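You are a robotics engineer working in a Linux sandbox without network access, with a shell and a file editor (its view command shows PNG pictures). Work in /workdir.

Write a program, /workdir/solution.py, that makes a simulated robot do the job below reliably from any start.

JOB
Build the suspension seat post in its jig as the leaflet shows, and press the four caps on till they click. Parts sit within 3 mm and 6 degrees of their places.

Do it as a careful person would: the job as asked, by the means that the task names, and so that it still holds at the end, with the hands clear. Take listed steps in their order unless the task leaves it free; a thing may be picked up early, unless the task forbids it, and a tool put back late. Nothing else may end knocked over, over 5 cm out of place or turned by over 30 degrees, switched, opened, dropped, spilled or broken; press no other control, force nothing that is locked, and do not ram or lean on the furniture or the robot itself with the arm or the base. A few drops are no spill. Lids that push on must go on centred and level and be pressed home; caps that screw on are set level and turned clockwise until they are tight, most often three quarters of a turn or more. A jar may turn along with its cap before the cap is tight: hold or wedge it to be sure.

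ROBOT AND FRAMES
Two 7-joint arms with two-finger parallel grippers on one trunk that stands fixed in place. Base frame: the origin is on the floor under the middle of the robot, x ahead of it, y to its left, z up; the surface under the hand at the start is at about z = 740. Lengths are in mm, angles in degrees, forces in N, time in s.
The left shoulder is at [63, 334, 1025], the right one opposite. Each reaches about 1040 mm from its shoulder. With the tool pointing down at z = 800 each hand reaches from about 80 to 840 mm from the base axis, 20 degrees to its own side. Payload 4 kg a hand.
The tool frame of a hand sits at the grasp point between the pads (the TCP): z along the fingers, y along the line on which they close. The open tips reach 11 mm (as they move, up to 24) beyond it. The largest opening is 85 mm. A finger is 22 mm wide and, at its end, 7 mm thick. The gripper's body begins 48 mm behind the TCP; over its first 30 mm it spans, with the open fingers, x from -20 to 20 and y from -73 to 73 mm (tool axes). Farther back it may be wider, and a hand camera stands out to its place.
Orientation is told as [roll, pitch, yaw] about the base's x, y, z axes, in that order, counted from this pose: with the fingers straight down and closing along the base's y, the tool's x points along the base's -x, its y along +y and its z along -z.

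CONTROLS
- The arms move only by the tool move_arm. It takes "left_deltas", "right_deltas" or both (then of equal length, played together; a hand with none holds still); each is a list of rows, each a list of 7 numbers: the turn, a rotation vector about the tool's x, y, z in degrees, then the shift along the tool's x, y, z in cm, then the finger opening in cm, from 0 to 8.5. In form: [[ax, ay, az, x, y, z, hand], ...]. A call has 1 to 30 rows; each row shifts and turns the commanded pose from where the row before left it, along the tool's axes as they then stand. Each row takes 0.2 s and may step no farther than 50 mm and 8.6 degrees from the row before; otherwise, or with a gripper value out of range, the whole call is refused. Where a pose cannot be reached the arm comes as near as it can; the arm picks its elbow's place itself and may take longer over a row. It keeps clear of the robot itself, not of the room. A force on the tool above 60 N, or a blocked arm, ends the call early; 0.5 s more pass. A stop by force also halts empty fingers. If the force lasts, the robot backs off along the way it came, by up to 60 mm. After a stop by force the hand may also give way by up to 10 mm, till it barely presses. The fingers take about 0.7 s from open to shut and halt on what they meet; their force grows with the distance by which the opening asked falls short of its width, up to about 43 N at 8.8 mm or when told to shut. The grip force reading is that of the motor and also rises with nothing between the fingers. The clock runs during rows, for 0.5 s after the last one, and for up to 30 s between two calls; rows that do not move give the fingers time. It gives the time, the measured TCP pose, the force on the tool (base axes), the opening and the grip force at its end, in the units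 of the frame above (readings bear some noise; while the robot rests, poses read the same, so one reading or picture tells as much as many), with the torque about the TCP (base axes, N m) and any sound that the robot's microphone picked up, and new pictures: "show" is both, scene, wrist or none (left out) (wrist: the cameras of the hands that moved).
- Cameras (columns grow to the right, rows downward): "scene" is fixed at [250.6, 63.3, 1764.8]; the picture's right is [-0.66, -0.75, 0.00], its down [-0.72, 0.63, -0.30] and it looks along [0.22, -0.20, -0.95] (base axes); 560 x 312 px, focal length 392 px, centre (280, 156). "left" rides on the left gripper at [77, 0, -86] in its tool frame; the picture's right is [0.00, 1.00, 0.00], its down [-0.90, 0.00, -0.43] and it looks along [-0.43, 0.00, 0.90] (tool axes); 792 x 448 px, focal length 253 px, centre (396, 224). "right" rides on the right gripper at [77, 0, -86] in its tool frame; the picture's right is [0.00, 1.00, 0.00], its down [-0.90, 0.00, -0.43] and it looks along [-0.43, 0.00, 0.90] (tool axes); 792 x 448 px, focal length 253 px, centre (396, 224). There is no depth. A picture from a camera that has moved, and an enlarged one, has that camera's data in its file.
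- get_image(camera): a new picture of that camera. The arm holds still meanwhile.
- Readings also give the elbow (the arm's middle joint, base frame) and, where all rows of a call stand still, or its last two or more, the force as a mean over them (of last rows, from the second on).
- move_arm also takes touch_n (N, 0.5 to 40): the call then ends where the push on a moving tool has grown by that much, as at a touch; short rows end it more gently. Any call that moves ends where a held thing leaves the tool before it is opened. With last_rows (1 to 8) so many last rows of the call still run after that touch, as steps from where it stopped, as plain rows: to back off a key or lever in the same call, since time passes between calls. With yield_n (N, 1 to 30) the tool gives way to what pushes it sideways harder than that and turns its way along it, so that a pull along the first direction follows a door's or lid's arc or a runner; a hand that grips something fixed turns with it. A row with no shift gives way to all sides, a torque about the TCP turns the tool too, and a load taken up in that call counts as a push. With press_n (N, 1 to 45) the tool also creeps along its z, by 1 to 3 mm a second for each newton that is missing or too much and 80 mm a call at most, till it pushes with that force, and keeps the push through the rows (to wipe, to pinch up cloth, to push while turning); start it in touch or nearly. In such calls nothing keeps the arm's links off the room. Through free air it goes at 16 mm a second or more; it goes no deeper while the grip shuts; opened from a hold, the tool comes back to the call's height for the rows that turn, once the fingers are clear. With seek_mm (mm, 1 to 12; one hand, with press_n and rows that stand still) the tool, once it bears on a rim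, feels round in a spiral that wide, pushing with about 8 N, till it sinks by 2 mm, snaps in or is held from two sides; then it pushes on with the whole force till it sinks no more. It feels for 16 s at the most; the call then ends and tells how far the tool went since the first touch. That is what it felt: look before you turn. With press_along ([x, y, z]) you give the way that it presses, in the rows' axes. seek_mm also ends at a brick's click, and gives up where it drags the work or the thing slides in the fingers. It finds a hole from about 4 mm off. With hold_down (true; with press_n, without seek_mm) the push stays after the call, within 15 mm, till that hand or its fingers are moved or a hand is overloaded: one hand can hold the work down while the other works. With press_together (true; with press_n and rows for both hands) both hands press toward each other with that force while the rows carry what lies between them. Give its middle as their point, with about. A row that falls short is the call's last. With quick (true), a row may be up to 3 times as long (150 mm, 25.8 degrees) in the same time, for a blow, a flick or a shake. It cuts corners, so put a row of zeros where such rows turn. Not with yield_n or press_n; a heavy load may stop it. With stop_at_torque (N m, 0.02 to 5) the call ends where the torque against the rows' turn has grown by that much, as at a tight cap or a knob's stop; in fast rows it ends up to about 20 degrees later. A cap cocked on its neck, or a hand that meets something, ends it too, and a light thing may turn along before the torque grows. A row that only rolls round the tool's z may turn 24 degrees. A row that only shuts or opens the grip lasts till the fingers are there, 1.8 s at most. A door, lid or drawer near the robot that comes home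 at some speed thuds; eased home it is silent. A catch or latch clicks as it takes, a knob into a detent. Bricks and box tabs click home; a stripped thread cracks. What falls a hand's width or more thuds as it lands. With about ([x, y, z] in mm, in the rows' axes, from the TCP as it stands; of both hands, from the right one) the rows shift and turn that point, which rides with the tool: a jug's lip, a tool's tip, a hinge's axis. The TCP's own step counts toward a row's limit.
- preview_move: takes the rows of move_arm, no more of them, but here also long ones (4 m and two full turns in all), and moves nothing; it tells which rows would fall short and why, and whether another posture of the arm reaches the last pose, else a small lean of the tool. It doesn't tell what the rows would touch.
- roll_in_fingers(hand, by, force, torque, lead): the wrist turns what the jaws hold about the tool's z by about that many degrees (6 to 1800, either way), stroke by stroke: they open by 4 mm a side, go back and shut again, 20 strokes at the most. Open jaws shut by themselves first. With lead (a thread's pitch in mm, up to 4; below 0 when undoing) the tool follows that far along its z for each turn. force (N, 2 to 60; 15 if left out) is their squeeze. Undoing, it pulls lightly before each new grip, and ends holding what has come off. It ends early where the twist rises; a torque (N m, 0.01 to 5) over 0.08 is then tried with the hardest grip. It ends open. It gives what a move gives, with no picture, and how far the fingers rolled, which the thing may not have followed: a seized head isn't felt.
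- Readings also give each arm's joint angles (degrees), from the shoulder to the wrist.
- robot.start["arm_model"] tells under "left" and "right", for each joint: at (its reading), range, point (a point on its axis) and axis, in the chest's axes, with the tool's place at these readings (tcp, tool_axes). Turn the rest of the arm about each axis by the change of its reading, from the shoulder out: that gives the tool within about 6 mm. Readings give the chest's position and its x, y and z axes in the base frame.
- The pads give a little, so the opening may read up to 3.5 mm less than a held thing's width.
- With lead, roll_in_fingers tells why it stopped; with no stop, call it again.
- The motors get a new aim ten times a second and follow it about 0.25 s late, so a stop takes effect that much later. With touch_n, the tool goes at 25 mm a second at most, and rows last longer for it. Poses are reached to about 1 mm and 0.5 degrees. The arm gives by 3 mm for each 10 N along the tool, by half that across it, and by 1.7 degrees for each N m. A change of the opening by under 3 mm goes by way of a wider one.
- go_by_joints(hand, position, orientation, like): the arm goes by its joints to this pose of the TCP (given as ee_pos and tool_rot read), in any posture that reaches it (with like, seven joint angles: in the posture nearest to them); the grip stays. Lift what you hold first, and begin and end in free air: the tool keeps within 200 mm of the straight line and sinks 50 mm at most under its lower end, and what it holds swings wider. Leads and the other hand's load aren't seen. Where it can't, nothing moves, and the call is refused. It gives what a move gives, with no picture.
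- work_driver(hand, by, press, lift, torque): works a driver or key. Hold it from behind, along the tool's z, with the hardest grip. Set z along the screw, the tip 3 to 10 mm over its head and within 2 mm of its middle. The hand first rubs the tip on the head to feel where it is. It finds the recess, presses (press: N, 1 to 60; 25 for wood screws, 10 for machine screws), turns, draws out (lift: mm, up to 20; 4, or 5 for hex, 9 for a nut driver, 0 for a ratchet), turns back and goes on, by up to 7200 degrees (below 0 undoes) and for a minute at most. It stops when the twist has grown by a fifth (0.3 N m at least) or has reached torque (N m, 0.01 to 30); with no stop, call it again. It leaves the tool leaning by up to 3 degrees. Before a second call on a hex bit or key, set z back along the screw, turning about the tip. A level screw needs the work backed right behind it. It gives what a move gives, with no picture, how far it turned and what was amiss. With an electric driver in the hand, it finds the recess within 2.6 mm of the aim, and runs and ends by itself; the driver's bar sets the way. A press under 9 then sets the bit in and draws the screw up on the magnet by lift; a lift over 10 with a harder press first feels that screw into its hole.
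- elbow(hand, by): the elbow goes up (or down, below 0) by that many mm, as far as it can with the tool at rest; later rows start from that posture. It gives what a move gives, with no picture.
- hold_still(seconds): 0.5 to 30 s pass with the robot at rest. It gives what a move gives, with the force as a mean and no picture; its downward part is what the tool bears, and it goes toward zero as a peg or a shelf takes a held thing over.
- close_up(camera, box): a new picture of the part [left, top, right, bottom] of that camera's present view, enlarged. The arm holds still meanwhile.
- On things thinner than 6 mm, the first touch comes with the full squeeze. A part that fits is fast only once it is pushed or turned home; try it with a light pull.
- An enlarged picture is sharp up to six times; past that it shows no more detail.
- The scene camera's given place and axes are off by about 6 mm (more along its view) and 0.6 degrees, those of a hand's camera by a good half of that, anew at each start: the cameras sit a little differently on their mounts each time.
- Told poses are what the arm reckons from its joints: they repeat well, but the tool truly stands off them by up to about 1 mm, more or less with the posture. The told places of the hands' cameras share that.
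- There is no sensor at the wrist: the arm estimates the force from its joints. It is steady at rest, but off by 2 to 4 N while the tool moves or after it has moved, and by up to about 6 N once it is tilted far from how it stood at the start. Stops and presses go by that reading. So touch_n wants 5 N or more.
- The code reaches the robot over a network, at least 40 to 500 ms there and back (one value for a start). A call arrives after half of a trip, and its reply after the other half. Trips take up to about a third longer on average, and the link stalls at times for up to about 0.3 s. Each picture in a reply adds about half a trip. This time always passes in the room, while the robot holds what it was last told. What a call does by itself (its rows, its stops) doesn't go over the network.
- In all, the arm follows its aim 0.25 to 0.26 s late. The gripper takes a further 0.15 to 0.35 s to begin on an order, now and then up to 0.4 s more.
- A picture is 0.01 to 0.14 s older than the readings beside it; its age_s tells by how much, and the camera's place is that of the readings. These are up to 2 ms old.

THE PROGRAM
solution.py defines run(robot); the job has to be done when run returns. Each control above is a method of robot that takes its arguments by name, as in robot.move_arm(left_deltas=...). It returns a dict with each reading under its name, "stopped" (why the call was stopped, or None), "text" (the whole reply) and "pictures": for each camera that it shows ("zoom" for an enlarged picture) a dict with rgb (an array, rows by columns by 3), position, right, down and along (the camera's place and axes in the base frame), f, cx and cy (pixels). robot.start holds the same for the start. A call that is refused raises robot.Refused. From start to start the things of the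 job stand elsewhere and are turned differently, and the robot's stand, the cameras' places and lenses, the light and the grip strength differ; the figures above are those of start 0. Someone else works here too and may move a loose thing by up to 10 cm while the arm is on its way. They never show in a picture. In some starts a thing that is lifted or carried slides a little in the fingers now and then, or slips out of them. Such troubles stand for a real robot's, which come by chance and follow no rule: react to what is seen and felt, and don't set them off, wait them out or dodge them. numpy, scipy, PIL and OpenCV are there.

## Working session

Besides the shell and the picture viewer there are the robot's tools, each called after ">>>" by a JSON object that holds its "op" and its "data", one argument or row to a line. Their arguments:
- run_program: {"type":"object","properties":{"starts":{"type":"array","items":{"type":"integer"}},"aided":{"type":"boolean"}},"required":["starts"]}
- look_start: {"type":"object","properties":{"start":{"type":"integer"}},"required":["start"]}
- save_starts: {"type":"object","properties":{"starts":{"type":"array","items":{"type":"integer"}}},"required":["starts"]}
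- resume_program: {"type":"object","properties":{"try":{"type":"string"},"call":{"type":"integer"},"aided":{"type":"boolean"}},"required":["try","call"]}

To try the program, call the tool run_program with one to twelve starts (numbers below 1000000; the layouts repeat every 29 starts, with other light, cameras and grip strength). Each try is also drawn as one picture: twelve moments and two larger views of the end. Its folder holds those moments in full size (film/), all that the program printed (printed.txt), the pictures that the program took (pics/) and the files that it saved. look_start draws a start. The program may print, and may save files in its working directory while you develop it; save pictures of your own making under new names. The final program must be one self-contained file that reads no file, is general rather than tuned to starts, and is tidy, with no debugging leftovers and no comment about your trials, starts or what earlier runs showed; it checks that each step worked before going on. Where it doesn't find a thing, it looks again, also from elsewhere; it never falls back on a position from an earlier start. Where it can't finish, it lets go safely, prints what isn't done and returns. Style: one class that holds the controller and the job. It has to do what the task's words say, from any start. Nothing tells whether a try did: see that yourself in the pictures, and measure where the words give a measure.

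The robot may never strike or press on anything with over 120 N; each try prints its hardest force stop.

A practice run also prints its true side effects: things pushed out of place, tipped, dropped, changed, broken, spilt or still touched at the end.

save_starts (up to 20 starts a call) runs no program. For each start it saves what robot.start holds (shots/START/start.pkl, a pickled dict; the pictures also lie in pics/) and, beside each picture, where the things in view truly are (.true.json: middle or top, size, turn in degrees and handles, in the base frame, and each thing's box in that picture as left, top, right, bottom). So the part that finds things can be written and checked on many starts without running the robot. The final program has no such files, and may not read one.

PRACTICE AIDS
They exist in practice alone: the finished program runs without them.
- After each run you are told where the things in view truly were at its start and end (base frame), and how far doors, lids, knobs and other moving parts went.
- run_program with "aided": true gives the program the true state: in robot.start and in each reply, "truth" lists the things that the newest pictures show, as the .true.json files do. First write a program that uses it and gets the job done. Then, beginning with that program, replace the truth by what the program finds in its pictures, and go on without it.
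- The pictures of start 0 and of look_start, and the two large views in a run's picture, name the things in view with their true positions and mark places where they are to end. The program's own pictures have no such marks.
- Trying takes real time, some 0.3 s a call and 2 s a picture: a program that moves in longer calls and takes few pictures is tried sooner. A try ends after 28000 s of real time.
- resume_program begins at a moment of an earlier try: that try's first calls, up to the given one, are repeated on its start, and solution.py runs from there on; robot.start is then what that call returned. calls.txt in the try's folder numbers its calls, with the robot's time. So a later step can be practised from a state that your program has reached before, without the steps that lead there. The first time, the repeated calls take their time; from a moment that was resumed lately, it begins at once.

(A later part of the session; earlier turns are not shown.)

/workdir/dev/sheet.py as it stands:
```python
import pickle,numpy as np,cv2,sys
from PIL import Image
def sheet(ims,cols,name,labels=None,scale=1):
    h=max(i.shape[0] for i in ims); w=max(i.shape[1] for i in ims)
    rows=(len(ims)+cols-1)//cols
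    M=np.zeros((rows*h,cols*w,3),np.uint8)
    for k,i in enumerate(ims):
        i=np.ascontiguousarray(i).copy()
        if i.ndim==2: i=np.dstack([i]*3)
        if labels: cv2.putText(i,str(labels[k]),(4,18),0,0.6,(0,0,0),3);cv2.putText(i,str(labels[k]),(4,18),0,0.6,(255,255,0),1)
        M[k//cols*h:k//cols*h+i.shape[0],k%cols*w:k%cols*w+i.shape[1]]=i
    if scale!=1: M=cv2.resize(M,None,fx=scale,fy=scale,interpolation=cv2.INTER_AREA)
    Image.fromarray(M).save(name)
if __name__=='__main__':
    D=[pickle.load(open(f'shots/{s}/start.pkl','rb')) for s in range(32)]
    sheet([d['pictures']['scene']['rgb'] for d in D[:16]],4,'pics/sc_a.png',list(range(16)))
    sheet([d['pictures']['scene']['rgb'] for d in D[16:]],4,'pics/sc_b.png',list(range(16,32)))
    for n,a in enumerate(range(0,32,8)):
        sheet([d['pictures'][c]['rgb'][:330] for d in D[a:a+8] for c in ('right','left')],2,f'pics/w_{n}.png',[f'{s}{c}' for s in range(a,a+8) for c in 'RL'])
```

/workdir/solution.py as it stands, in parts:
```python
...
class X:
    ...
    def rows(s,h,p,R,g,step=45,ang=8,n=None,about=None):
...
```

```bash
cd /workdir && cat > dev/g1.py <<'E'
import pickle, time
import numpy as np
from scipy.spatial.transform import Rotation as Rot
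DOWN=np.diag([-1.,1.,-1.])
def pose(p,yaw=0,tilt=0,roll=0,base=DOWN):
    T=np.eye(4); T[:3,:3]=Rot.from_euler('xyz',[roll,tilt,yaw],degrees=True).as_matrix()@base; T[:3,3]=p; return T
def angles(T): return Rot.from_matrix(T[:3,:3]@DOWN).as_euler('xyz',degrees=True)[::-1]
def rod(a,t):
    K=np.array([[0,-a[2],a[1]],[a[2],0,-a[0]],[-a[1],a[0],0]]); return np.eye(3)+np.sin(t)*K+(1-np.cos(t))*K@K
inv=np.linalg.inv
class Kin:
    def __init__(s,start,h):
        m=start['arm_model'][h]; s.h=h
        A=np.array(start['chest axes']).T; c=np.array(start['chest position'])
        s.at=np.radians(m['at']); s.lim=np.radians(m['range']); s.pt=np.array(m['point'])@A.T+c; s.ax=np.array(m['axis'])@A.T
        s.ax/=np.linalg.norm(s.ax,axis=1)[:,None]
        s.p=A@m['tcp']+c; s.R=pose([0,0,0],*start[h+'_tool_rot'][::-1])[:3,:3]; s.sg=1 if h=='right' else -1
    def fk(s,q):
        R=np.eye(3); t=np.zeros(3); P=[];W=[]
        for i in range(7):
            P.append(R@s.pt[i]+t); W.append(R@s.ax[i])
            Q=rod(s.ax[i],q[i]-s.at[i]); t=t+R@(s.pt[i]-Q@s.pt[i]); R=R@Q
        p=R@s.p+t; P=np.array(P);W=np.array(W)
        return p,R@s.R,np.vstack([np.cross(W,p-P).T/300,W.T]),P
    def az(s,T):
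        w=T[:3,3]-309*T[:3,2]-s.pt[1]; return np.arctan2(w[1],w[0])
    def ik(s,T):
        p,R=T[:3,3],T[:3,:3]; az=s.az(T)
        yaw=np.arctan2(-R[0,1],R[1,1])
        q=np.array([s.sg*az,.6,0,1.4,0,1.2,(s.sg*(yaw-az))%(2*np.pi)-np.pi])
        for it in range(60):
            pc,Rc,J,P=s.fk(q); e=np.r_[(p-pc)/300,Rot.from_matrix(R@Rc.T).as_rotvec()]
            Ji=J.T@np.linalg.inv(J@J.T+1e-3*np.eye(6))
            pull=np.zeros(7); pull[2]=-q[2]*.5
            mid=s.lim.mean(1); half=(s.lim[:,1]-s.lim[:,0])/2; over=np.maximum(0,abs(q-mid)-(half-.35))
            pull-=2*over*np.sign(q-mid)
            d=Ji@e+(pull-Ji@J@pull)*(it<40)
            q+=d*min(1,.4/abs(d).max())
            if abs(d).max()<1e-3: break
        return np.degrees(q),np.degrees(np.minimum(q-s.lim[:,0],s.lim[:,1]-q).min()) if np.linalg.norm(e)<2e-3 else -99
class X:
    def __init__(s,robot):
        s.r=robot; s.now=robot.start; s.cmd={}; s.k={}; s.mount={}
        for h in ('left','right'):
            s.cmd[h]=s.tool(h); s.k[h]=Kin(robot.start,h); s.mount[h]=inv(s.tool(h))@s.camT(robot.start['pictures'][h])
    def camT(s,p):
        T=np.eye(4); T[:3]=np.array([p['right'],p['down'],p['along'],p['position']]).T; return T
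    def tool(s,h): return pose(s.now[h+'_ee_pos'],*s.now[h+'_tool_rot'][::-1])
    def unwound(s,h,T,q7):
        a=angles(T); near=np.degrees(s.k[h].az(T))+s.k[h].sg*(q7+180); a[0]+=360*round((near-a[0])/360); return a
    def go(s,h,T,g=85):
        T0=s.cmd[h]; q,m=s.k[h].ik(T)
        a0=s.unwound(h,T0,s.now[h+'_joint angles'][6]); a1=s.unwound(h,T,q[6])
        n=int(np.ceil(max(np.linalg.norm(T[:3,3]-T0[:3,3])/45,np.linalg.norm(a1-a0)/8,1))); rows=[]; A=T0
        for u in np.arange(1,n+1)/n:
            Bn=pose(T0[:3,3]*(1-u)+T[:3,3]*u,*(a0*(1-u)+a1*u)); D=inv(A)@Bn; A=Bn
            rows.append([*map(float,Rot.from_matrix(D[:3,:3]).as_rotvec(degrees=True)),*map(float,D[:3,3]/10),g/10])
        for i in range(0,n,30): s.now=s.r.move_arm(**{h+'_deltas':rows[i:i+30]})
        s.cmd[h]=T; e=np.linalg.norm(s.tool(h)[:3,3]-T[:3,3])
        if e>2.5 or s.now['stopped']: s.cmd[h]=s.tool(h)
        print(h,s.now['time'],T[:3,3].round(),angles(T).round(),'err %.1f'%e,'m %d'%m,q.round(),s.now[h+'_joint angles'],s.now['stopped'] or '')
    def jump(s,h,T):
        q,m=s.k[h].ik(T)
        s.now=s.r.go_by_joints(hand=h,position=list(map(float,T[:3,3])),orientation=list(map(float,angles(T)[::-1])),like=list(map(float,q)))
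        s.cmd[h]=T; print(h,'jump',s.now['time'],T[:3,3].round(),m,q.round(),s.now[h+'_joint angles'])
    def snap(s,h,P,span):
        C=s.tool(h)@s.mount[h]; q=(inv(C)@np.r_[P,1])[:3]; u=396+253.3*q[0]/q[2]; v=224+253.3*q[1]/q[2]
        w=int(np.clip(253.3*span/q[2],132,792)); hh=int(round(w*448/792))
        l=int(np.clip(u-w/2,0,792-w)); t=int(np.clip(v-hh/2,0,448-hh))
        before=s.tool(h)
        r=s.r.close_up(camera=h,box=[l,t,l+w,t+hh])
        if not hasattr(s,'told'): s.told=1; print(list(r)); print(r['text'])
        p=dict(r['pictures']['zoom']); p['before']=before
        if h+'_ee_pos' in r: s.now=r
        p['tool']=s.tool(h); p['truth']=r.get('truth'); p['width']=s.now[h+'_gripper_width']; p['hand']=h; return p
def run(robot):
    x=X(robot); P={}; T={}
    def note(tr):
        for t in tr or []: T[(t['name'],tuple(t['centre']))]=t
    note(robot.start['truth'])
    def of(n): return [np.array(t['centre'],float) for t in T.values() if t['name']==n]
    V=lambda *a:np.array(a,float)
    B=of('saddle cradle')[0]-[90,-90,0]; B[2]=752
    def view(Pt,yaw,H,off=9):
        A=pose([0,0,0],yaw); A[:3,3]=Pt+[0,0,H-86]+A[:3,0]*(H*np.tan(np.radians(off))-77); return A
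    def pic(name,h,Pt,span): P[name]=x.snap(h,Pt,span); note(P[name]['truth'])
    mid=B+[-60,-22,14]
    park={'left':pose([330,480,1000],150),'right':pose([330,-480,1000],-150)}
    for h,sg in (('left',1),('right',-1)):
        for i,y in enumerate((120,360)):
            c=B+[20,sg*y,0]
            if i==0:
                if h=='left': x.jump('right',park['right'])
                x.jump(h,view(c,sg*90,400))
            else: x.go(h,view(c,sg*90,400))
            pic(f'tile{h}{i}',h,c,570)
            if i==0: pic(f'wide{h}',h,c,5000)
        if h=='left': x.go(h,park[h])
    P['scene']=robot.get_image(camera='scene')['pictures']['scene']
    for h,sg in (('right',-1),('left',1)):
        az=np.degrees(np.arctan2(mid[1]-sg*334,mid[0]-63))
        for i,(dy,H,off) in enumerate([(100,200,20),(180,170,8),(260,200,20),(180,260,25)]):
            x.go(h,view(mid,az+sg*dy,H,off)); pic(f'cal{h}{i}',h,mid,H*1.25)
        things=[t for t in T.values() if t['name'] in('pivot pin','pin cap','rubber damper','saddle cradle','seat post') or t['name']=='red link' and t['centre'][0]>B[0]+100]
        things=[t for t in things if (t['centre'][1]>B[1]+20)==(h=='left')]
        things.sort(key=lambda t:sg*t['centre'][1])
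        for i,t in enumerate(things):
            c=np.array(t['centre'],float); az=np.degrees(np.arctan2(c[1]-sg*334,c[0]-63)); span=130
            yaw=az+sg*(100 if c[0]>B[0]+150 else 160); d=c.copy()
            if t['name']=='red link': yaw=90; span=260
            if t['name']=='saddle cradle': yaw=180; span=220
            if t['name']=='seat post':
                yaw=t['yaw']+180; u=V(np.cos(np.radians(yaw)),np.sin(np.radians(yaw)),0); d=c-u*30; c=c-u*85; span=280
            A=pose([d[0],d[1],860],yaw)
            while x.k[h].ik(A)[1]<5 and A[0,3]>d[0]-100: A[:2,3]-=10*V(np.cos(np.radians(az)),np.sin(np.radians(az)))
            x.go(h,A,45); pic(f'look{h}{i}',h,c,span); P[f'look{h}{i}']['thing']=t
            if 10<t['tilt']<170:
                A=view(c,yaw+sg*50,200,0)
                while x.k[h].ik(A)[1]<5 and A[0,3]>d[0]-200: A[:2,3]-=10*V(np.cos(np.radians(az)),np.sin(np.radians(az)))
                x.go(h,A,45); pic(f'look{h}{i}b',h,c,span); P[f'look{h}{i}b']['thing']=t
        x.go(h,pose(x.cmd[h][:3,3]*[1,1,0]+[-40,0,930],*angles(x.cmd[h])))
        if h=='right': x.go(h,park[h])
    pickle.dump(dict(pics=P,things=list(T.values()),B=B,start=robot.start),open('data.pkl','wb'))
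E
cp dev/g1.py solution.py
```

```text
(no output)
```

>>> {"op": "run_program", "data": {
  "starts": [9,20],
  "aided": true
}}

```text
start 9: the program ran to its end; ended at 84 s after 58 calls; force stops 0; side effects: none; picture: runs/010_start9/film.png
truly, at the start (base frame, mm): pivot pin middle [357.0, -233.0, 777.0], turned -82.0 degrees; red link middle [435.0, -225.0, 763.0], turned -90.0 degrees; pivot pin middle [596.0, -261.0, 761.0], turned 117.0 degrees; red link middle [480.0, -225.0, 763.0], turned -90.0 degrees; pivot pin middle [352.0, -304.0, 777.0], turned 138.0 degrees; red link middle [525.0, -225.0, 763.0], turned -90.0 degrees; pivot pin middle [297.0, -282.0, 777.0], turned 73.0 degrees; red link middle [570.0, -225.0, 763.0], turned -92.0 degrees; seat post middle [530.0, 125.0, 773.0], turned -90.0 degrees; saddle cradle middle [530.0, -90.0, 773.0], turned 90.0 degrees; rubber damper middle [576.0, 309.0, 764.0], turned -176.0 degrees; pin cap middle [287.0, 351.0, 758.0], turned -170.0 degrees; pin cap middle [287.0, 20.0, 758.0], turned -52.0 degrees; pin cap middle [638.0, 162.0, 746.0], turned -95.0 degrees; pin cap middle [463.0, 344.0, 758.0], turned 84.0 degrees; post jig middle [380.0, 68.0, 768.0], turned -90.0 degrees
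truly, at the end (base frame, mm): pivot pin middle [357.0, -233.0, 777.0], turned -82.0 degrees; red link middle [435.0, -225.0, 763.0], turned -90.0 degrees; pivot pin middle [596.0, -261.0, 761.0], turned 117.0 degrees; red link middle [480.0, -225.0, 763.0], turned -90.0 degrees; pivot pin middle [352.0, -304.0, 777.0], turned 138.0 degrees; red link middle [525.0, -225.0, 763.0], turned -90.0 degrees; pivot pin middle [297.0, -282.0, 777.0], turned 73.0 degrees; red link middle [570.0, -225.0, 763.0], turned -92.0 degrees; seat post middle [530.0, 125.0, 773.0], turned -90.0 degrees; saddle cradle middle [530.0, -90.0, 773.0], turned 90.0 degrees; rubber damper middle [576.0, 309.0, 764.0], turned -176.0 degrees; pin cap middle [287.0, 351.0, 758.0], turned -170.0 degrees; pin cap middle [287.0, 20.0, 758.0], turned -52.0 degrees; pin cap middle [638.0, 162.0, 746.0], turned -95.0 degrees; pin cap middle [463.0, 344.0, 758.0], turned 84.0 degrees; post jig middle [380.0, 68.0, 768.0], turned -90.0 degrees
9, 57.8, -12.0] 
right 43.9 [ 570. -225.  860.] [90.  0.  0.] err 0.5 m 58 [  11.   39.    0.   87.    0.   55. -101.] [38.5, 45.7, 47.8, 87.7, -36.5, 63.2, -72.5] 
right 48.1 [ 357. -233.  860.] [-141.    0.    0.] err 0.8 m 18 [ 18.  18.  -0. 127.   0.  36.  21.] [30.4, 17.9, 15.7, 127.3, -8.3, 35.4, 30.5] 
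right 50.2 [ 596. -261.  860.] [-92.   0.   0.] err 0.9 m 60 [ 7. 41.  0. 82. -0. 57. 81.] [8.7, 41.5, 2.6, 81.4, -2.0, 57.5, 82.4] 
right 52.4 [ 535. -308.  875.] [-142.    0.    0.] err 0.3 m 49 [ 2. 33. -0. 95.  0. 52. 35.] [13.1, 33.1, 16.3, 95.9, -11.4, 52.3, 45.6] 
right 54.5 [ 297. -282.  860.] [-147.    0.    0.] err 0.4 m 7 [ 10.  11.  -1. 138.   0.  31.  21.] [27.3, 10.7, 18.9, 138.6, -6.9, 31.5, 30.0] 
right 55.6 [ 352. -304.  860.] [-154.    0.    0.] err 0.9 m 15 [  4.  16.  -1. 130.   0.  34.  21.] [21.1, 16.5, 20.3, 130.1, -10.2, 35.0, 32.8] 
right 57.3 [ 312. -304.  930.] [-154.    0.    0.] err 1.1 m 16 [  5.   2.  -1. 129.   0.  49.  20.] [26.1, 1.9, 21.6, 129.4, -1.1, 49.0, 22.3] 
right 58.9 [ 330. -480. 1000.] [-150.    0.    0.] err 1.0 m 32 [-29.   3.  -0. 112.  -0.  64.  59.] [6.0, 3.3, 38.1, 113.0, -2.6, 64.5, 63.3] 
left 62.9 [383. -19. 880.] [52.  0.  0.] err 0.8 m 50 [47. 32. -0. 95.  0. 53. 81.] [36.2, 33.7, -16.6, 94.4, 11.2, 53.6, 71.5] 
left 65.6 [345.  18. 850.] [132.   0.   0.] err 1.5 m 37 [ 47.  30.  -0. 107.   0.  43.   1.] [50.0, 29.6, 3.8, 107.4, -2.9, 43.1, 3.8] 
left 68.4 [376. -24. 880.] [-148.    0.    0.] err 1.8 m 50 [ 48.  32.  -0.  95.   0.  53. -80.] [65.3, 33.6, 26.6, 95.7, -17.7, 54.9, -63.9] 
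left 71.9 [409. -55. 940.] [132.   0.   0.] err 0.9 m 50 [48. 33. -0. 80. -0. 66.  1.] [52.1, 33.4, 7.2, 80.2, -4.1, 66.7, 3.9] 
left 73.9 [530.  95. 860.] [90.  0.  0.] err 0.7 m 59 [26. 40.  0. 85. -0. 55. 64.] [24.8, 39.7, -2.7, 85.1, 2.0, 55.4, 62.0] 
left 75.2 [638. 162. 860.] [83.  0.  0.] err 1.1 m 51 [16. 49.  0. 66. -0. 65. 81.] [13.8, 49.0, -4.6, 65.7, 3.6, 65.5, 78.2] 
left 78.0 [576. 309. 860.] [157.   0.   0.] err 1.5 m 57 [ 2. 39. -0. 87. -0. 54. 21.] [10.5, 38.5, 14.0, 88.1, -11.0, 54.6, 29.6] 
left 80.1 [463. 344. 860.] [161.   0.   0.] err 0.8 m 34 [ -2.  27.  -0. 110.   0.  43.  21.] [8.5, 27.1, 14.8, 110.7, -10.0, 43.5, 30.8] 
left 82.4 [287. 351. 860.] [164.   0.   0.] err 1.3 m 5 [ -7.   9.  -2. 140.   0.  31.  21.] [9.3, 9.1, 16.7, 140.2, -5.1, 31.3, 27.2] 
left 83.7 [247. 351. 930.] [164.   0.   0.] err 1.6 m 7 [ -8.  -7.  -1. 137.  -0.  50.  23.] [11.3, -8.1, 15.9, 137.5, 2.9, 50.1, 18.2]

start 20: the program ran to its end; ended at 78 s after 56 calls; force stops 0; side effects: none; picture: runs/010_start20/film.png
truly, at the start (base frame, mm): pivot pin middle [617.0, -169.0, 777.0], turned -64.0 degrees; red link middle [585.0, -275.0, 763.0], turned -90.0 degrees; pivot pin middle [741.0, -345.0, 777.0], turned -146.0 degrees; red link middle [630.0, -275.0, 763.0], turned -90.0 degrees; pivot pin middle [617.0, 92.0, 777.0], turned 20.0 degrees; red link middle [675.0, -275.0, 763.0], turned -90.0 degrees; pivot pin middle [434.0, 36.0, 777.0], turned 67.0 degrees; red link middle [720.0, -275.0, 763.0], turned -90.0 degrees; seat post middle [680.0, 75.0, 773.0], turned -90.0 degrees; saddle cradle middle [680.0, -139.0, 773.0], turned 90.0 degrees; rubber damper middle [672.0, 347.0, 752.0], turned -62.0 degrees; pin cap middle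 [530.0, 214.0, 758.0], turned 60.0 degrees; pin cap middle [422.0, 338.0, 746.0], turned 142.0 degrees; pin cap middle [787.0, 256.0, 746.0], turned 7.0 degrees; pin cap middle [393.0, 274.0, 746.0], turned 73.0 degrees; post work board middle [590.0, -50.0, 750.0], turned -90.0 degrees
truly, at the end (base frame, mm): pivot pin middle [617.0, -169.0, 777.0], turned -64.0 degrees; red link middle [585.0, -275.0, 763.0], turned -90.0 degrees; pivot pin middle [741.0, -345.0, 777.0], turned -146.0 degrees; red link middle [630.0, -275.0, 763.0], turned -90.0 degrees; pivot pin middle [617.0, 92.0, 777.0], turned 20.0 degrees; red link middle [675.0, -275.0, 763.0], turned -90.0 degrees; pivot pin middle [434.0, 36.0, 777.0], turned 67.0 degrees; red link middle [720.0, -275.0, 763.0], turned -90.0 degrees; seat post middle [680.0, 75.0, 773.0], turned -90.0 degrees; saddle cradle middle [680.0, -139.0, 773.0], turned 90.0 degrees; rubber damper middle [672.0, 347.0, 752.0], turned -62.0 degrees; pin cap middle [530.0, 214.0, 758.0], turned 60.0 degrees; pin cap middle [422.0, 338.0, 746.0], turned 142.0 degrees; pin cap middle [787.0, 256.0, 746.0], turned 7.0 degrees; pin cap middle [393.0, 274.0, 746.0], turned 73.0 degrees; yellow cloth middle [826.0, 432.0, 758.0], its own corners [[710.0, 394.0, 741.0], [801.0, 428.0, 741.0], [944.0, 527.0, 741.0], [836.0, 386.0, 795.0]], 21% lying open
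 m 43 [ 17.  56.   0.  51.  -0.  73. -17.] [25.3, 56.7, 22.2, 51.6, -18.9, 74.8, -7.6] 
right 34.4 [ 617. -169.  860.] [-143.    0.    0.] err 0.7 m 55 [16. 46.  0. 72. -0. 62. 21.] [23.8, 46.1, 14.8, 72.8, -11.9, 62.3, 28.7] 
right 38.3 [ 720. -275.  860.] [90.  0.  0.] err 1.1 m 41 [  5.  58.   0.  46.  -0.  76. -95.] [17.8, 61.3, 40.3, 47.0, -35.2, 80.8, -79.1] 
right 43.4 [ 741. -345.  860.] [-101.    0.    0.] err 0.5 m 35 [-1. 62.  0. 38. -0. 80. 80.] [2.1, 61.7, 11.6, 38.5, -10.1, 80.2, 84.2] 
right 44.4 [ 701. -345.  930.] [-101.    0.    0.] err 0.2 m 35 [-1. 52.  0. 47. -0. 81. 81.] [2.7, 51.3, 11.3, 47.9, -8.8, 81.1, 84.6] 
right 47.0 [ 330. -480. 1000.] [-150.    0.    0.] err 1.1 m 32 [-29.   3.  -0. 112.   0.  65.  59.] [-3.2, 3.1, 27.7, 112.7, -1.7, 64.6, 61.7] 
left 51.2 [532. -67. 880.] [59.  0.  0.] err 1.6 m 46 [40. 50.  0. 60. -0. 70. 81.] [33.0, 50.9, -16.1, 59.6, 13.3, 71.1, 73.3] 
left 54.7 [490. -36. 850.] [139.   0.   0.] err 0.7 m 58 [40. 45.  0. 77. -0. 59.  1.] [42.1, 44.8, 3.4, 76.8, -3.1, 58.6, 2.9] 
left 57.4 [527. -74. 880.] [-141.    0.    0.] err 1.4 m 46 [ 41.  50.   0.  60.  -0.  70. -80.] [51.2, 51.0, 23.8, 60.5, -19.3, 72.2, -68.6] 
left 60.1 [ 563. -100.  940.] [139.   0.   0.] err 0.8 m 29 [40. 56.  0. 36. -0. 88.  1.] [42.3, 56.1, 6.9, 35.9, -5.7, 88.5, 2.7] 
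left 62.0 [434.  36. 860.] [121.   0.   0.] err 0.5 m 48 [38. 34. -0. 96.  0. 50. 21.] [40.0, 33.9, 2.8, 96.6, -1.9, 49.4, 22.6] 
left 64.1 [680.  45. 860.] [90.  0.  0.] err 1.1 m 35 [25. 62.  0. 37. -0. 81. 65.] [23.2, 62.8, -5.0, 36.4, 4.5, 81.1, 63.9] 
left 66.0 [617.  92. 860.] [136.   0.   0.] err 0.9 m 51 [23. 49.  0. 65. -0. 66. 21.] [25.4, 49.2, 5.1, 65.2, -4.5, 65.6, 23.5] 
left 67.5 [530. 214. 860.] [146.   0.   0.] err 0.4 m 50 [14. 35. -0. 94.  0. 50. 21.] [17.8, 34.8, 6.5, 95.0, -5.0, 50.2, 25.2] 
left 69.8 [767. 258. 860.] [94.  0.  0.] err 0.3 m 17 [ 6. 70.  0. 19. -0. 90. 81.] [5.2, 70.7, -3.6, 18.5, 3.4, 90.9, 79.7] 
left 72.9 [393. 274. 860.] [150.   0.   0.] err 0.5 m 22 [  9.  20.  -0. 122.   0.  37.  21.] [15.3, 20.1, 7.8, 122.6, -4.8, 37.3, 26.0] 
left 74.0 [422. 338. 860.] [161.   0.   0.] err 0.7 m 27 [ -2.  23.  -0. 118.   0.  39.  21.] [6.7, 22.8, 11.0, 118.3, -7.1, 39.5, 28.2] 
left 76.6 [672. 347. 860.] [161.   0.   0.] err 0.7 m 50 [-2. 50.  0. 63. -0. 67. 21.] [3.6, 50.4, 11.6, 63.2, -9.7, 67.4, 26.6] 
left 77.7 [632. 347. 930.] [161.   0.   0.] err 1.0 m 46 [-2. 41.  0. 68. -0. 71. 21.] [4.2, 40.9, 11.8, 68.6, -8.2, 71.2, 26.4]
```

```bash
cd /workdir; ls -la runs/*/printed.txt
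```

```text
-rw-r--r-- 1 agent agent  3821 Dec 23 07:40 runs/004_start1/printed.txt
-rw-r--r-- 1 agent agent  3344 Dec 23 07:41 runs/005_start1/printed.txt
-rw-r--r-- 1 agent agent  2859 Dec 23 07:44 runs/006_start4/printed.txt
-rw-r--r-- 1 agent agent 10588 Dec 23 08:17 runs/007_start4/printed.txt
-rw-r--r-- 1 agent agent  3645 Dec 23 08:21 runs/008_start4/printed.txt
-rw-r--r-- 1 agent agent 25762 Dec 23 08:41 runs/009_start1/printed.txt
-rw-r--r-- 1 agent agent  4031 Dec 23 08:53 runs/010_start20/printed.txt
-rw-r--r-- 1 agent agent  4249 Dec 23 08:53 runs/010_start9/printed.txt
```

```bash
cd /workdir; head -30 runs/010_start9/printed.txt | cut -c1-400; ls -la --time-style=full-iso runs/010_start9 runs/010_start20
```

```text
right jump 10.8 [ 330. -480. 1000.] 32.91079143506413 [-29.   3.  -0. 112.  -0.  64.  59.] [-26.7, 3.3, 2.8, 112.1, -0.2, 64.6, 59.3]
left jump 15.1 [ 460.  134. 1066.] 35.708321463339246 [26. 19. -0. 80. -0. 81. 64.] [26.3, 18.6, 0.3, 80.2, 0.1, 81.1, 64.1]
['stopped', 'text', '2.13 times; it has an f, cx and cy of its own', 'truth', 'pictures']
2.13 times; it has an f, cx and cy of its own
left 17.3 [ 460.  374. 1066.] [90.  0.  0.] err 0.4 m 37 [-6. 13. -0. 88.  0. 79. 96.] [0.0, 12.6, 8.3, 88.5, -1.9, 78.9, 98.5] 
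left 19.7 [ 330.  480. 1000.] [150.   0.   0.] err 0.8 m 32 [-29.   3.  -0. 112.  -0.  65.  59.] [-9.7, 2.8, 21.1, 112.8, -1.5, 64.5, 61.2] 
right jump 22.9 [ 460. -134. 1066.] 35.776533007482044 [26. 19. -0. 80.  0. 81. 64.] [25.3, 18.7, -1.4, 80.0, 0.7, 81.2, 63.0]
right 25.1 [ 460. -374. 1066.] [-90.   0.   0.] err 0.6 m 37 [-7. 13. -0. 88.  0. 79. 96.] [-1.3, 12.7, 6.6, 88.3, -1.4, 78.9, 98.2] 
right 27.9 [382. -25. 880.] [-55.   0.   0.] err 1.6 m 43 [ 43.  29.  -0. 101.   0.  50.  81.] [36.7, 29.9, -9.9, 100.8, 6.7, 50.2, 74.9] 
right 30.6 [342. -59. 850.] [-135.    0.    0.] err 0.7 m 31 [ 43.  27.  -0. 113.   0.  40.   1.] [52.0, 26.8, 11.3, 113.5, -7.9, 40.4, 8.7] 
right 33.4 [377. -20. 880.] [145.   0.   0.] err 0.6 m 43 [ 44.  29.  -0. 101.   0.  50. -80.] [67.5, 31.6, 34.2, 102.3, -21.7, 52.7, -59.5] 
right 36.1 [412.   9. 940.] [-135.    0.    0.] err 0.5 m 53 [44. 30. -0. 87.  0. 63.  1.] [53.3, 29.8, 15.0, 87.5, -8.3, 63.8, 8.0] 
right 37.9 [287.  20. 860.] [-102.    0.    0.] err 0.5 m 37 [ 57.  28.  -0. 108.   0.  44.  21.] [60.0, 28.2, 4.0, 107.8, -2.3, 44.1, 23.2] 
right 40.8 [530. -90. 860.] [180.   0.   0.] err 0.8 m 60 [ 27.  40.   0.  85.  -0.  55. -27.] [41.2, 41.2, 24.5, 85.3, -18.9, 57.8, -12.0] 
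right 43.9 [ 570. -225.  860.] [90.  0.  0.] err 0.5 m 58 [  11.   39.    0.   87.    0.   55. -101.] [38.5, 45.7, 47.8, 87.7, -36.5, 63.2, -72.5] 
right 48.1 [ 357. -233.  860.] [-141.    0.    0.] err 0.8 m 18 [ 18.  18.  -0. 127.   0.  36.  21.] [30.4, 17.9, 15.7, 127.3, -8.3, 35.4, 30.5] 
right 50.2 [ 596. -261.  860.] [-92.   0.   0.] err 0.9 m 60 [ 7. 41.  0. 82. -0. 57. 81.] [8.7, 41.5, 2.6, 81.4, -2.0, 57.5, 82.4] 
right 52.4 [ 535. -308.  875.] [-142.    0.    0.] err 0.3 m 49 [ 2. 33. -0. 95.  0. 52. 35.] [13.1, 33.1, 16.3, 95.9, -11.4, 52.3, 45.6] 
right 54.5 [ 297. -282.  860.] [-147.    0.    0.] err 0.4 m 7 [ 10.  11.  -1. 138.   0.  31.  21.] [27.3, 10.7, 18.9, 138.6, -6.9, 31.5, 30.0] 
right 55.6 [ 352. -304.  860.] [-154.    0.    0.] err 0.9 m 15 [  4.  16.  -1. 130.   0.  34.  21.] [21.1, 16.5, 20.3, 130.1, -10.2, 35.0, 32.8] 
right 57.3 [ 312. -304.  930.] [-154.    0.    0.] err 1.1 m 16 [  5.   2.  -1. 129.   0.  49.  20.] [26.1, 1.9, 21.6, 129.4, -1.1, 49.0, 22.3] 
right 58.9 [ 330. -480. 1000.] [-150.    0.    0.] err 1.0 m 32 [-29.   3.  -0. 112.  -0.  64.  59.] [6.0, 3.3, 38.1, 113.0, -2.6, 64.5, 63.3] 
left 62.9 [383. -19. 880.] [52.  0.  0.] err 0.8 m 50 [47. 32. -0. 95.  0. 53. 81.] [36.2, 33.7, -16.6, 94.4, 11.2, 53.6, 71.5] 
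left 65.6 [345.  18. 850.] [132.   0.   0.] err 1.5 m 37 [ 47.  30.  -0. 107.   0.  43.   1.] [50.0, 29.6, 3.8, 107.4, -2.9, 43.1, 3.8] 
left 68.4 [376. -24. 880.] [-148.    0.    0.] err 1.8 m 50 [ 48.  32.  -0.  95.   0.  53. -80.] [65.3, 33.6, 26.6, 95.7, -17.7, 54.9, -63.9] 
left 71.9 [409. -55. 940.] [132.   0.   0.] err 0.9 m 50 [48. 33. -0. 80. -0. 66.  1.] [52.1, 33.4, 7.2, 80.2, -4.1, 66.7, 3.9] 
left 73.9 [530.  95. 860.] [90.  0.  0.] err 0.7 m 59 [26. 40.  0. 85. -0. 55. 64.] [24.8, 39.7, -2.7, 85.1, 2.0, 55.4, 62.0] 
left 75.2 [638. 162. 860.] [83.  0.  0.] err 1.1 m 51 [16. 49.  0. 66. -0. 65. 81.] [13.8, 49.0, -4.6, 65.7, 3.6, 65.5, 78.2] 
left 78.0 [576. 309. 860.] [157.   0.   0.] err 1.5 m 57 [ 2. 39. -0. 87. -0. 54. 21.] [10.5, 38.5, 14.0, 88.1, -11.0, 54.6, 29.6] 
left 80.1 [463. 344. 860.] [161.   0.   0.] err 0.8 m 34 [ -2.  27.  -0. 110.   0.  43.  21.] [8.5, 27.1, 14.8, 110.7, -10.0, 43.5, 30.8] 
runs/010_start20:
total 31524
drwxr-xr-x  4 agent agent     4096 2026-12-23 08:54:07.167862640 +0000 .
drwxr-xr-x 11 agent agent     4096 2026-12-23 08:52:23.207867308 +0000 ..
-rw-r--r--  1 agent agent     1064 1970-01-01 00:00:00.000000000 +0000 calls.txt
-rw-r--r--  1 agent agent 30938384 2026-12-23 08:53:57.659863067 +0000 data.pkl
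drwxr-xr-x  2 agent agent     4096 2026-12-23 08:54:07.131862641 +0000 film
-rw-r--r--  1 agent agent  1305051 1970-01-01 00:00:00.000000000 +0000 film.png
drwxr-xr-x  2 agent agent     4096 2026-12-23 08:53:56.550746041 +0000 pics
-rw-r--r--  1 agent agent     4031 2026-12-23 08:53:57.541953518 +0000 printed.txt
-rw-r--r--  1 agent agent     7399 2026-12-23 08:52:22.585636408 +0000 solution.py

runs/010_start9:
total 32652
drwxr-xr-x  4 agent agent     4096 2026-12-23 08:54:08.371862585 +0000 .
drwxr-xr-x 11 agent agent     4096 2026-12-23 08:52:23.207867308 +0000 ..
-rw-r--r--  1 agent agent     1106 1970-01-01 00:00:00.000000000 +0000 calls.txt
-rw-r--r--  1 agent agent 32006241 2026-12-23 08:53:59.263862994 +0000 data.pkl
drwxr-xr-x  2 agent agent     4096 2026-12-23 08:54:08.355862586 +0000 film
-rw-r--r--  1 agent agent  1387736 1970-01-01 00:00:00.000000000 +0000 film.png
drwxr-xr-x  2 agent agent     4096 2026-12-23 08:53:58.163281276 +0000 pics
-rw-r--r--  1 agent agent     4249 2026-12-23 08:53:59.220150497 +0000 printed.txt
-rw-r--r--  1 agent agent     7399 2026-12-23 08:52:23.217776678 +0000 solution.py
```

```bash
cd /workdir && python - <<'E'
import pickle,sys
sys.path.insert(0,'dev')
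from sheet import sheet
for s,n in ((9,'a'),(20,'b')):
    D=pickle.load(open(f'runs/010_start{s}/data.pkl','rb')); P=D['pics']
    print(list(P))
    ks=[k for k in P if k.startswith(('tile','wide'))]
    sheet([P[k]['rgb'] for k in ks],2,f'pics/{n}.png',ks,1)
E
```

```text
['tileleft0', 'wideleft', 'tileleft1', 'tileright0', 'wideright', 'tileright1', 'scene', 'calright0', 'calright1', 'calright2', 'calright3', 'lookright0', 'lookright1', 'lookright2', 'lookright3', 'lookright4', 'lookright4b', 'lookright5', 'lookright6', 'calleft0', 'calleft1', 'calleft2', 'calleft3', 'lookleft0', 'lookleft1', 'lookleft2', 'lookleft3', 'lookleft4']
['tileleft0', 'wideleft', 'tileleft1', 'tileright0', 'wideright', 'tileright1', 'scene', 'calright0', 'calright1', 'calright2', 'calright3', 'lookright0', 'lookright1', 'lookright2', 'lookright3', 'calleft0', 'calleft1', 'calleft2', 'calleft3', 'lookleft0', 'lookleft1', 'lookleft2', 'lookleft3', 'lookleft4', 'lookleft5', 'lookleft6', 'lookleft7']
```

View /workdir/pics/a.png

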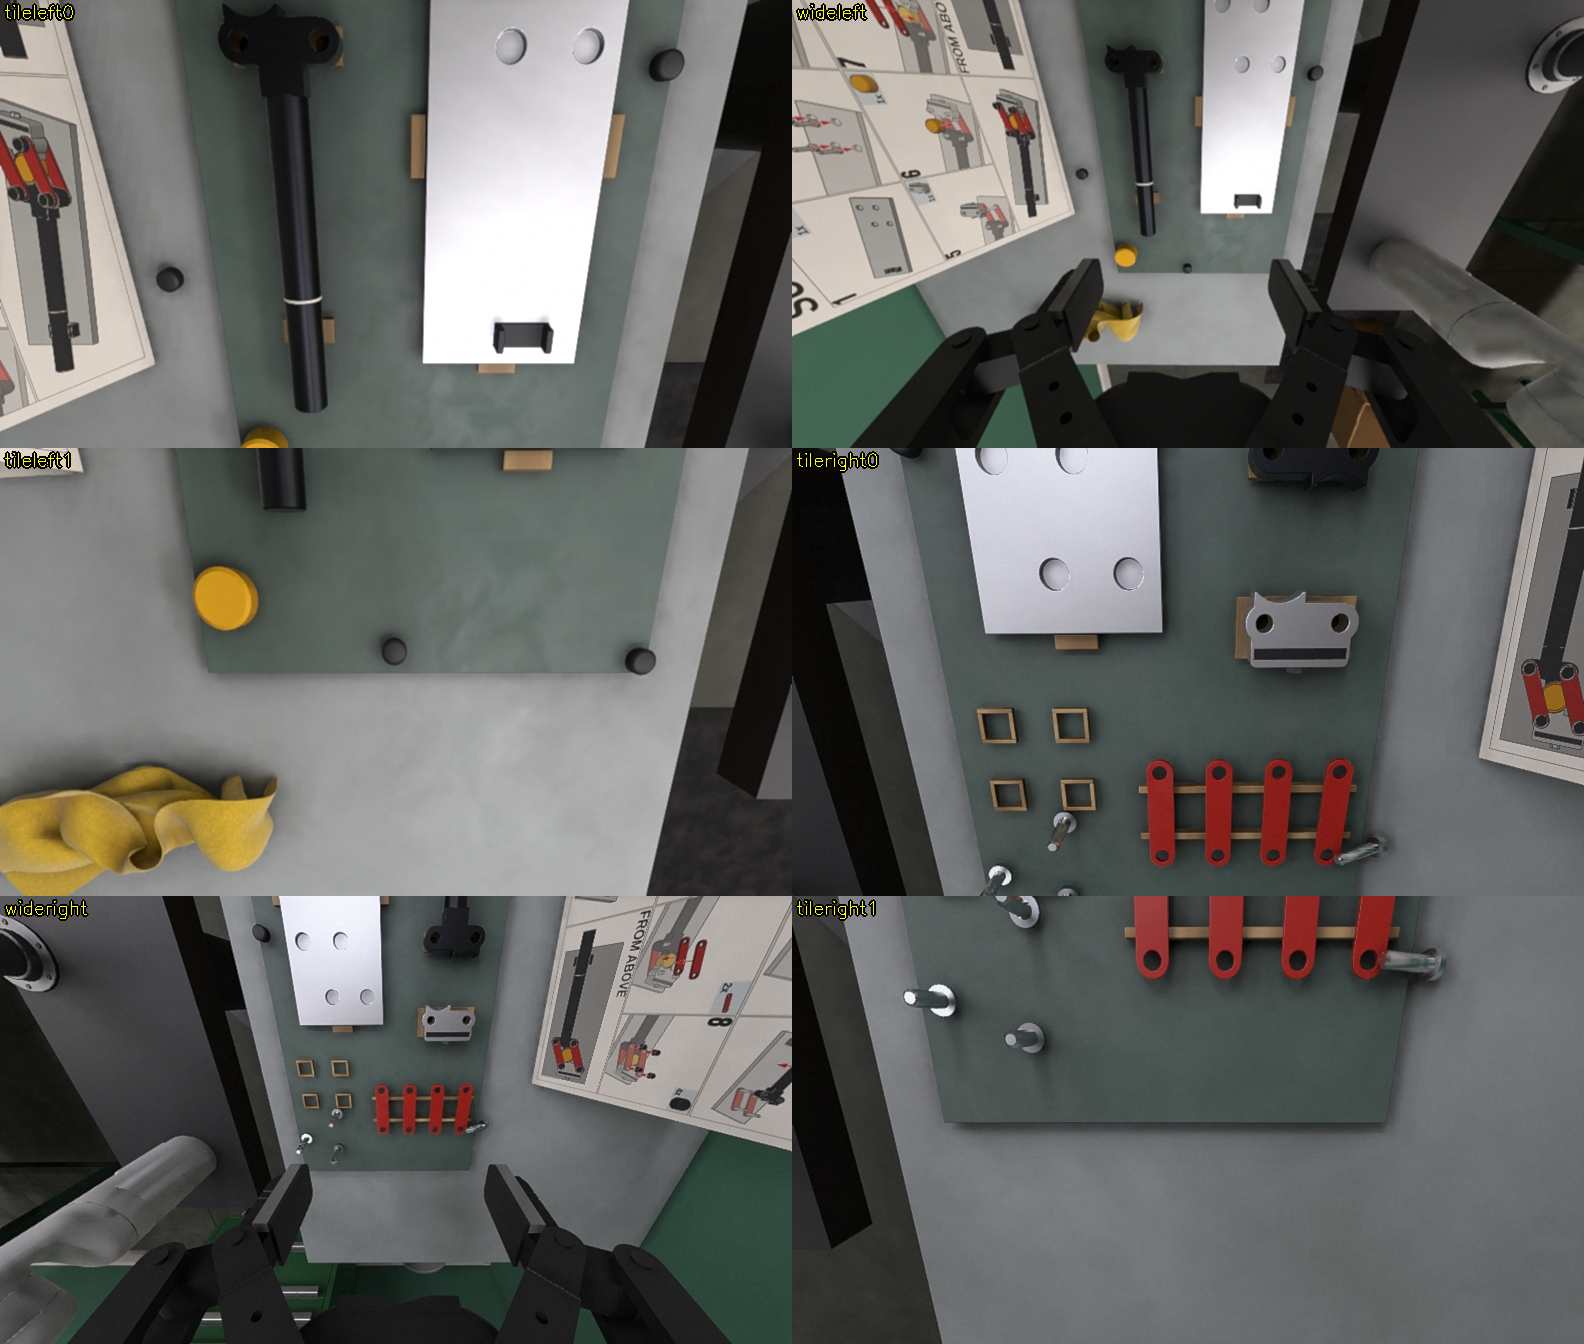

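View /workdir/pics/b.png

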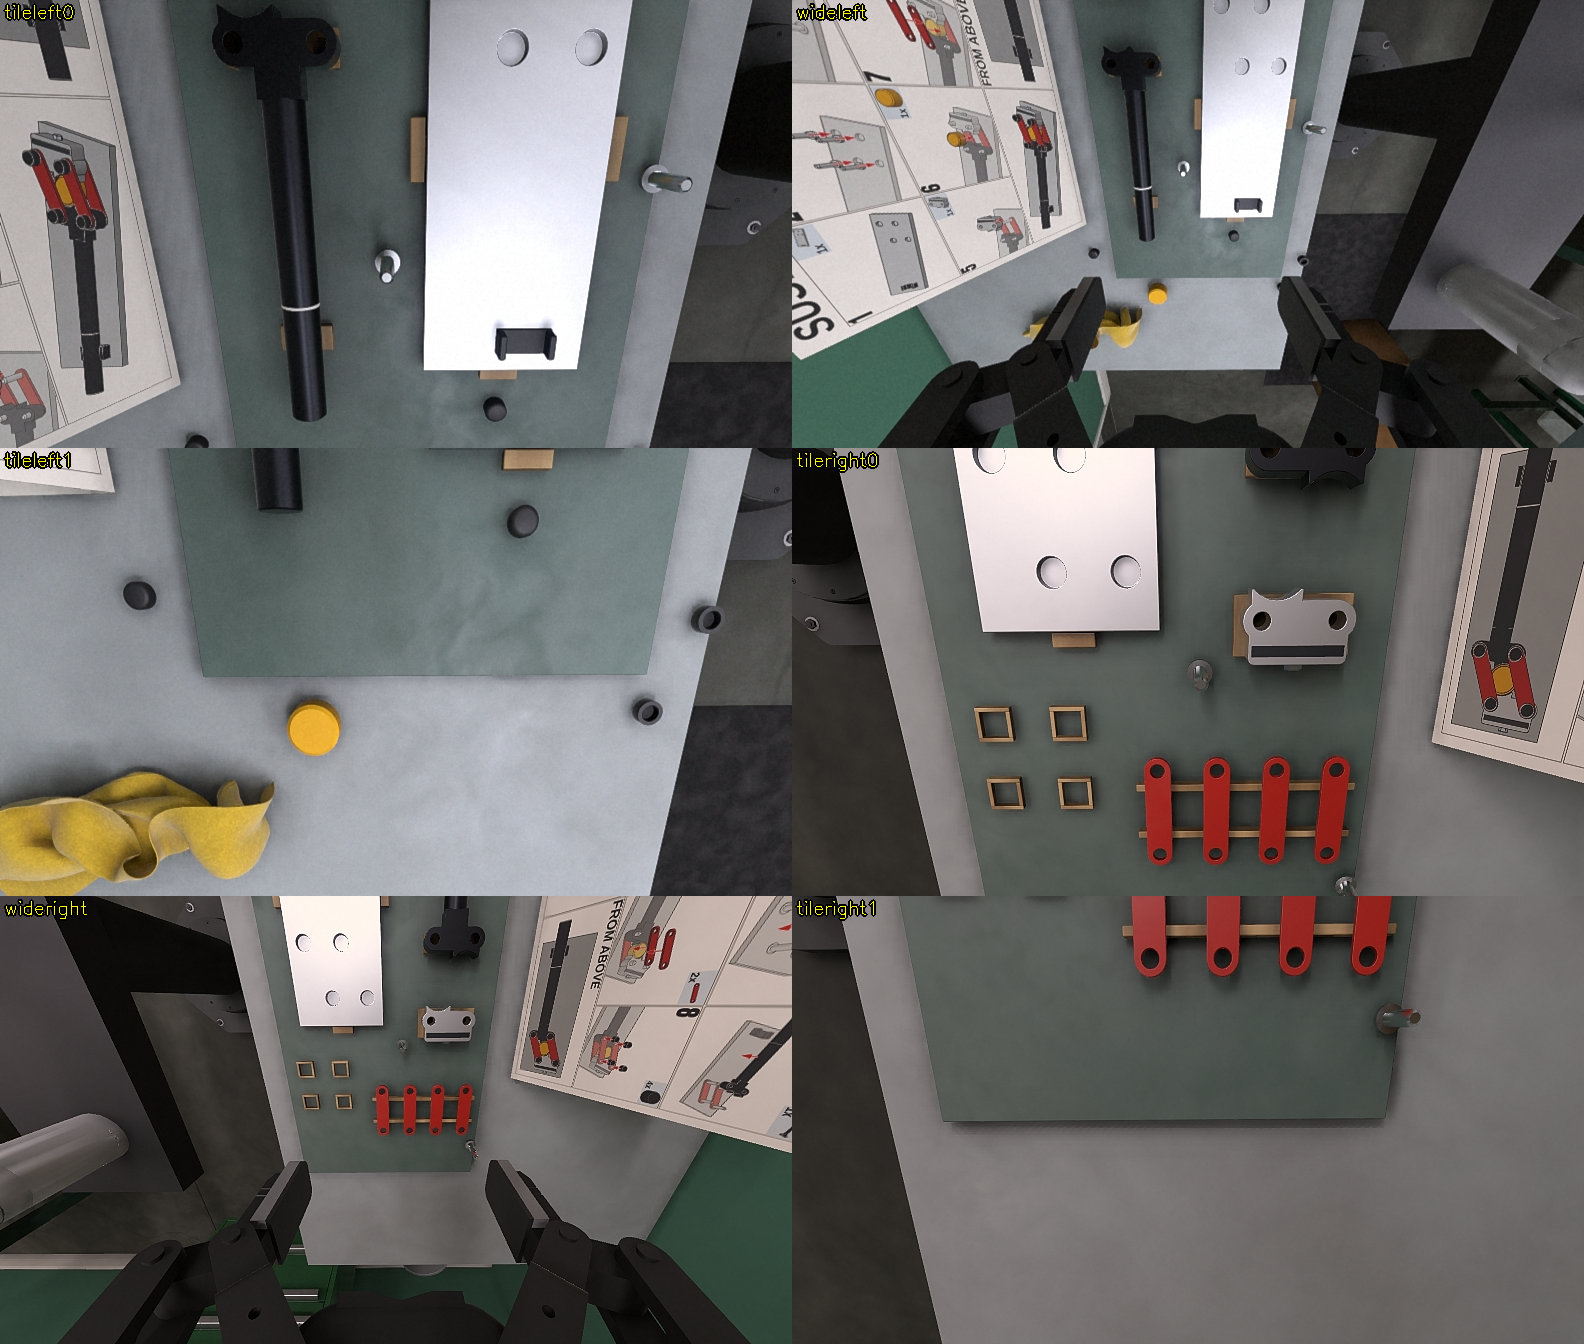

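```bash
cd /workdir; sed -i 's/enumerate((120,360))/enumerate((100,340))/' dev/g1.py; sed -i "s/^        print(h,s.now\['time'\],T/        if e>2.5: print(h,s.now['time'],T/" dev/g1.py; cp dev/g1.py solution.py
```

```text
(no output)
```

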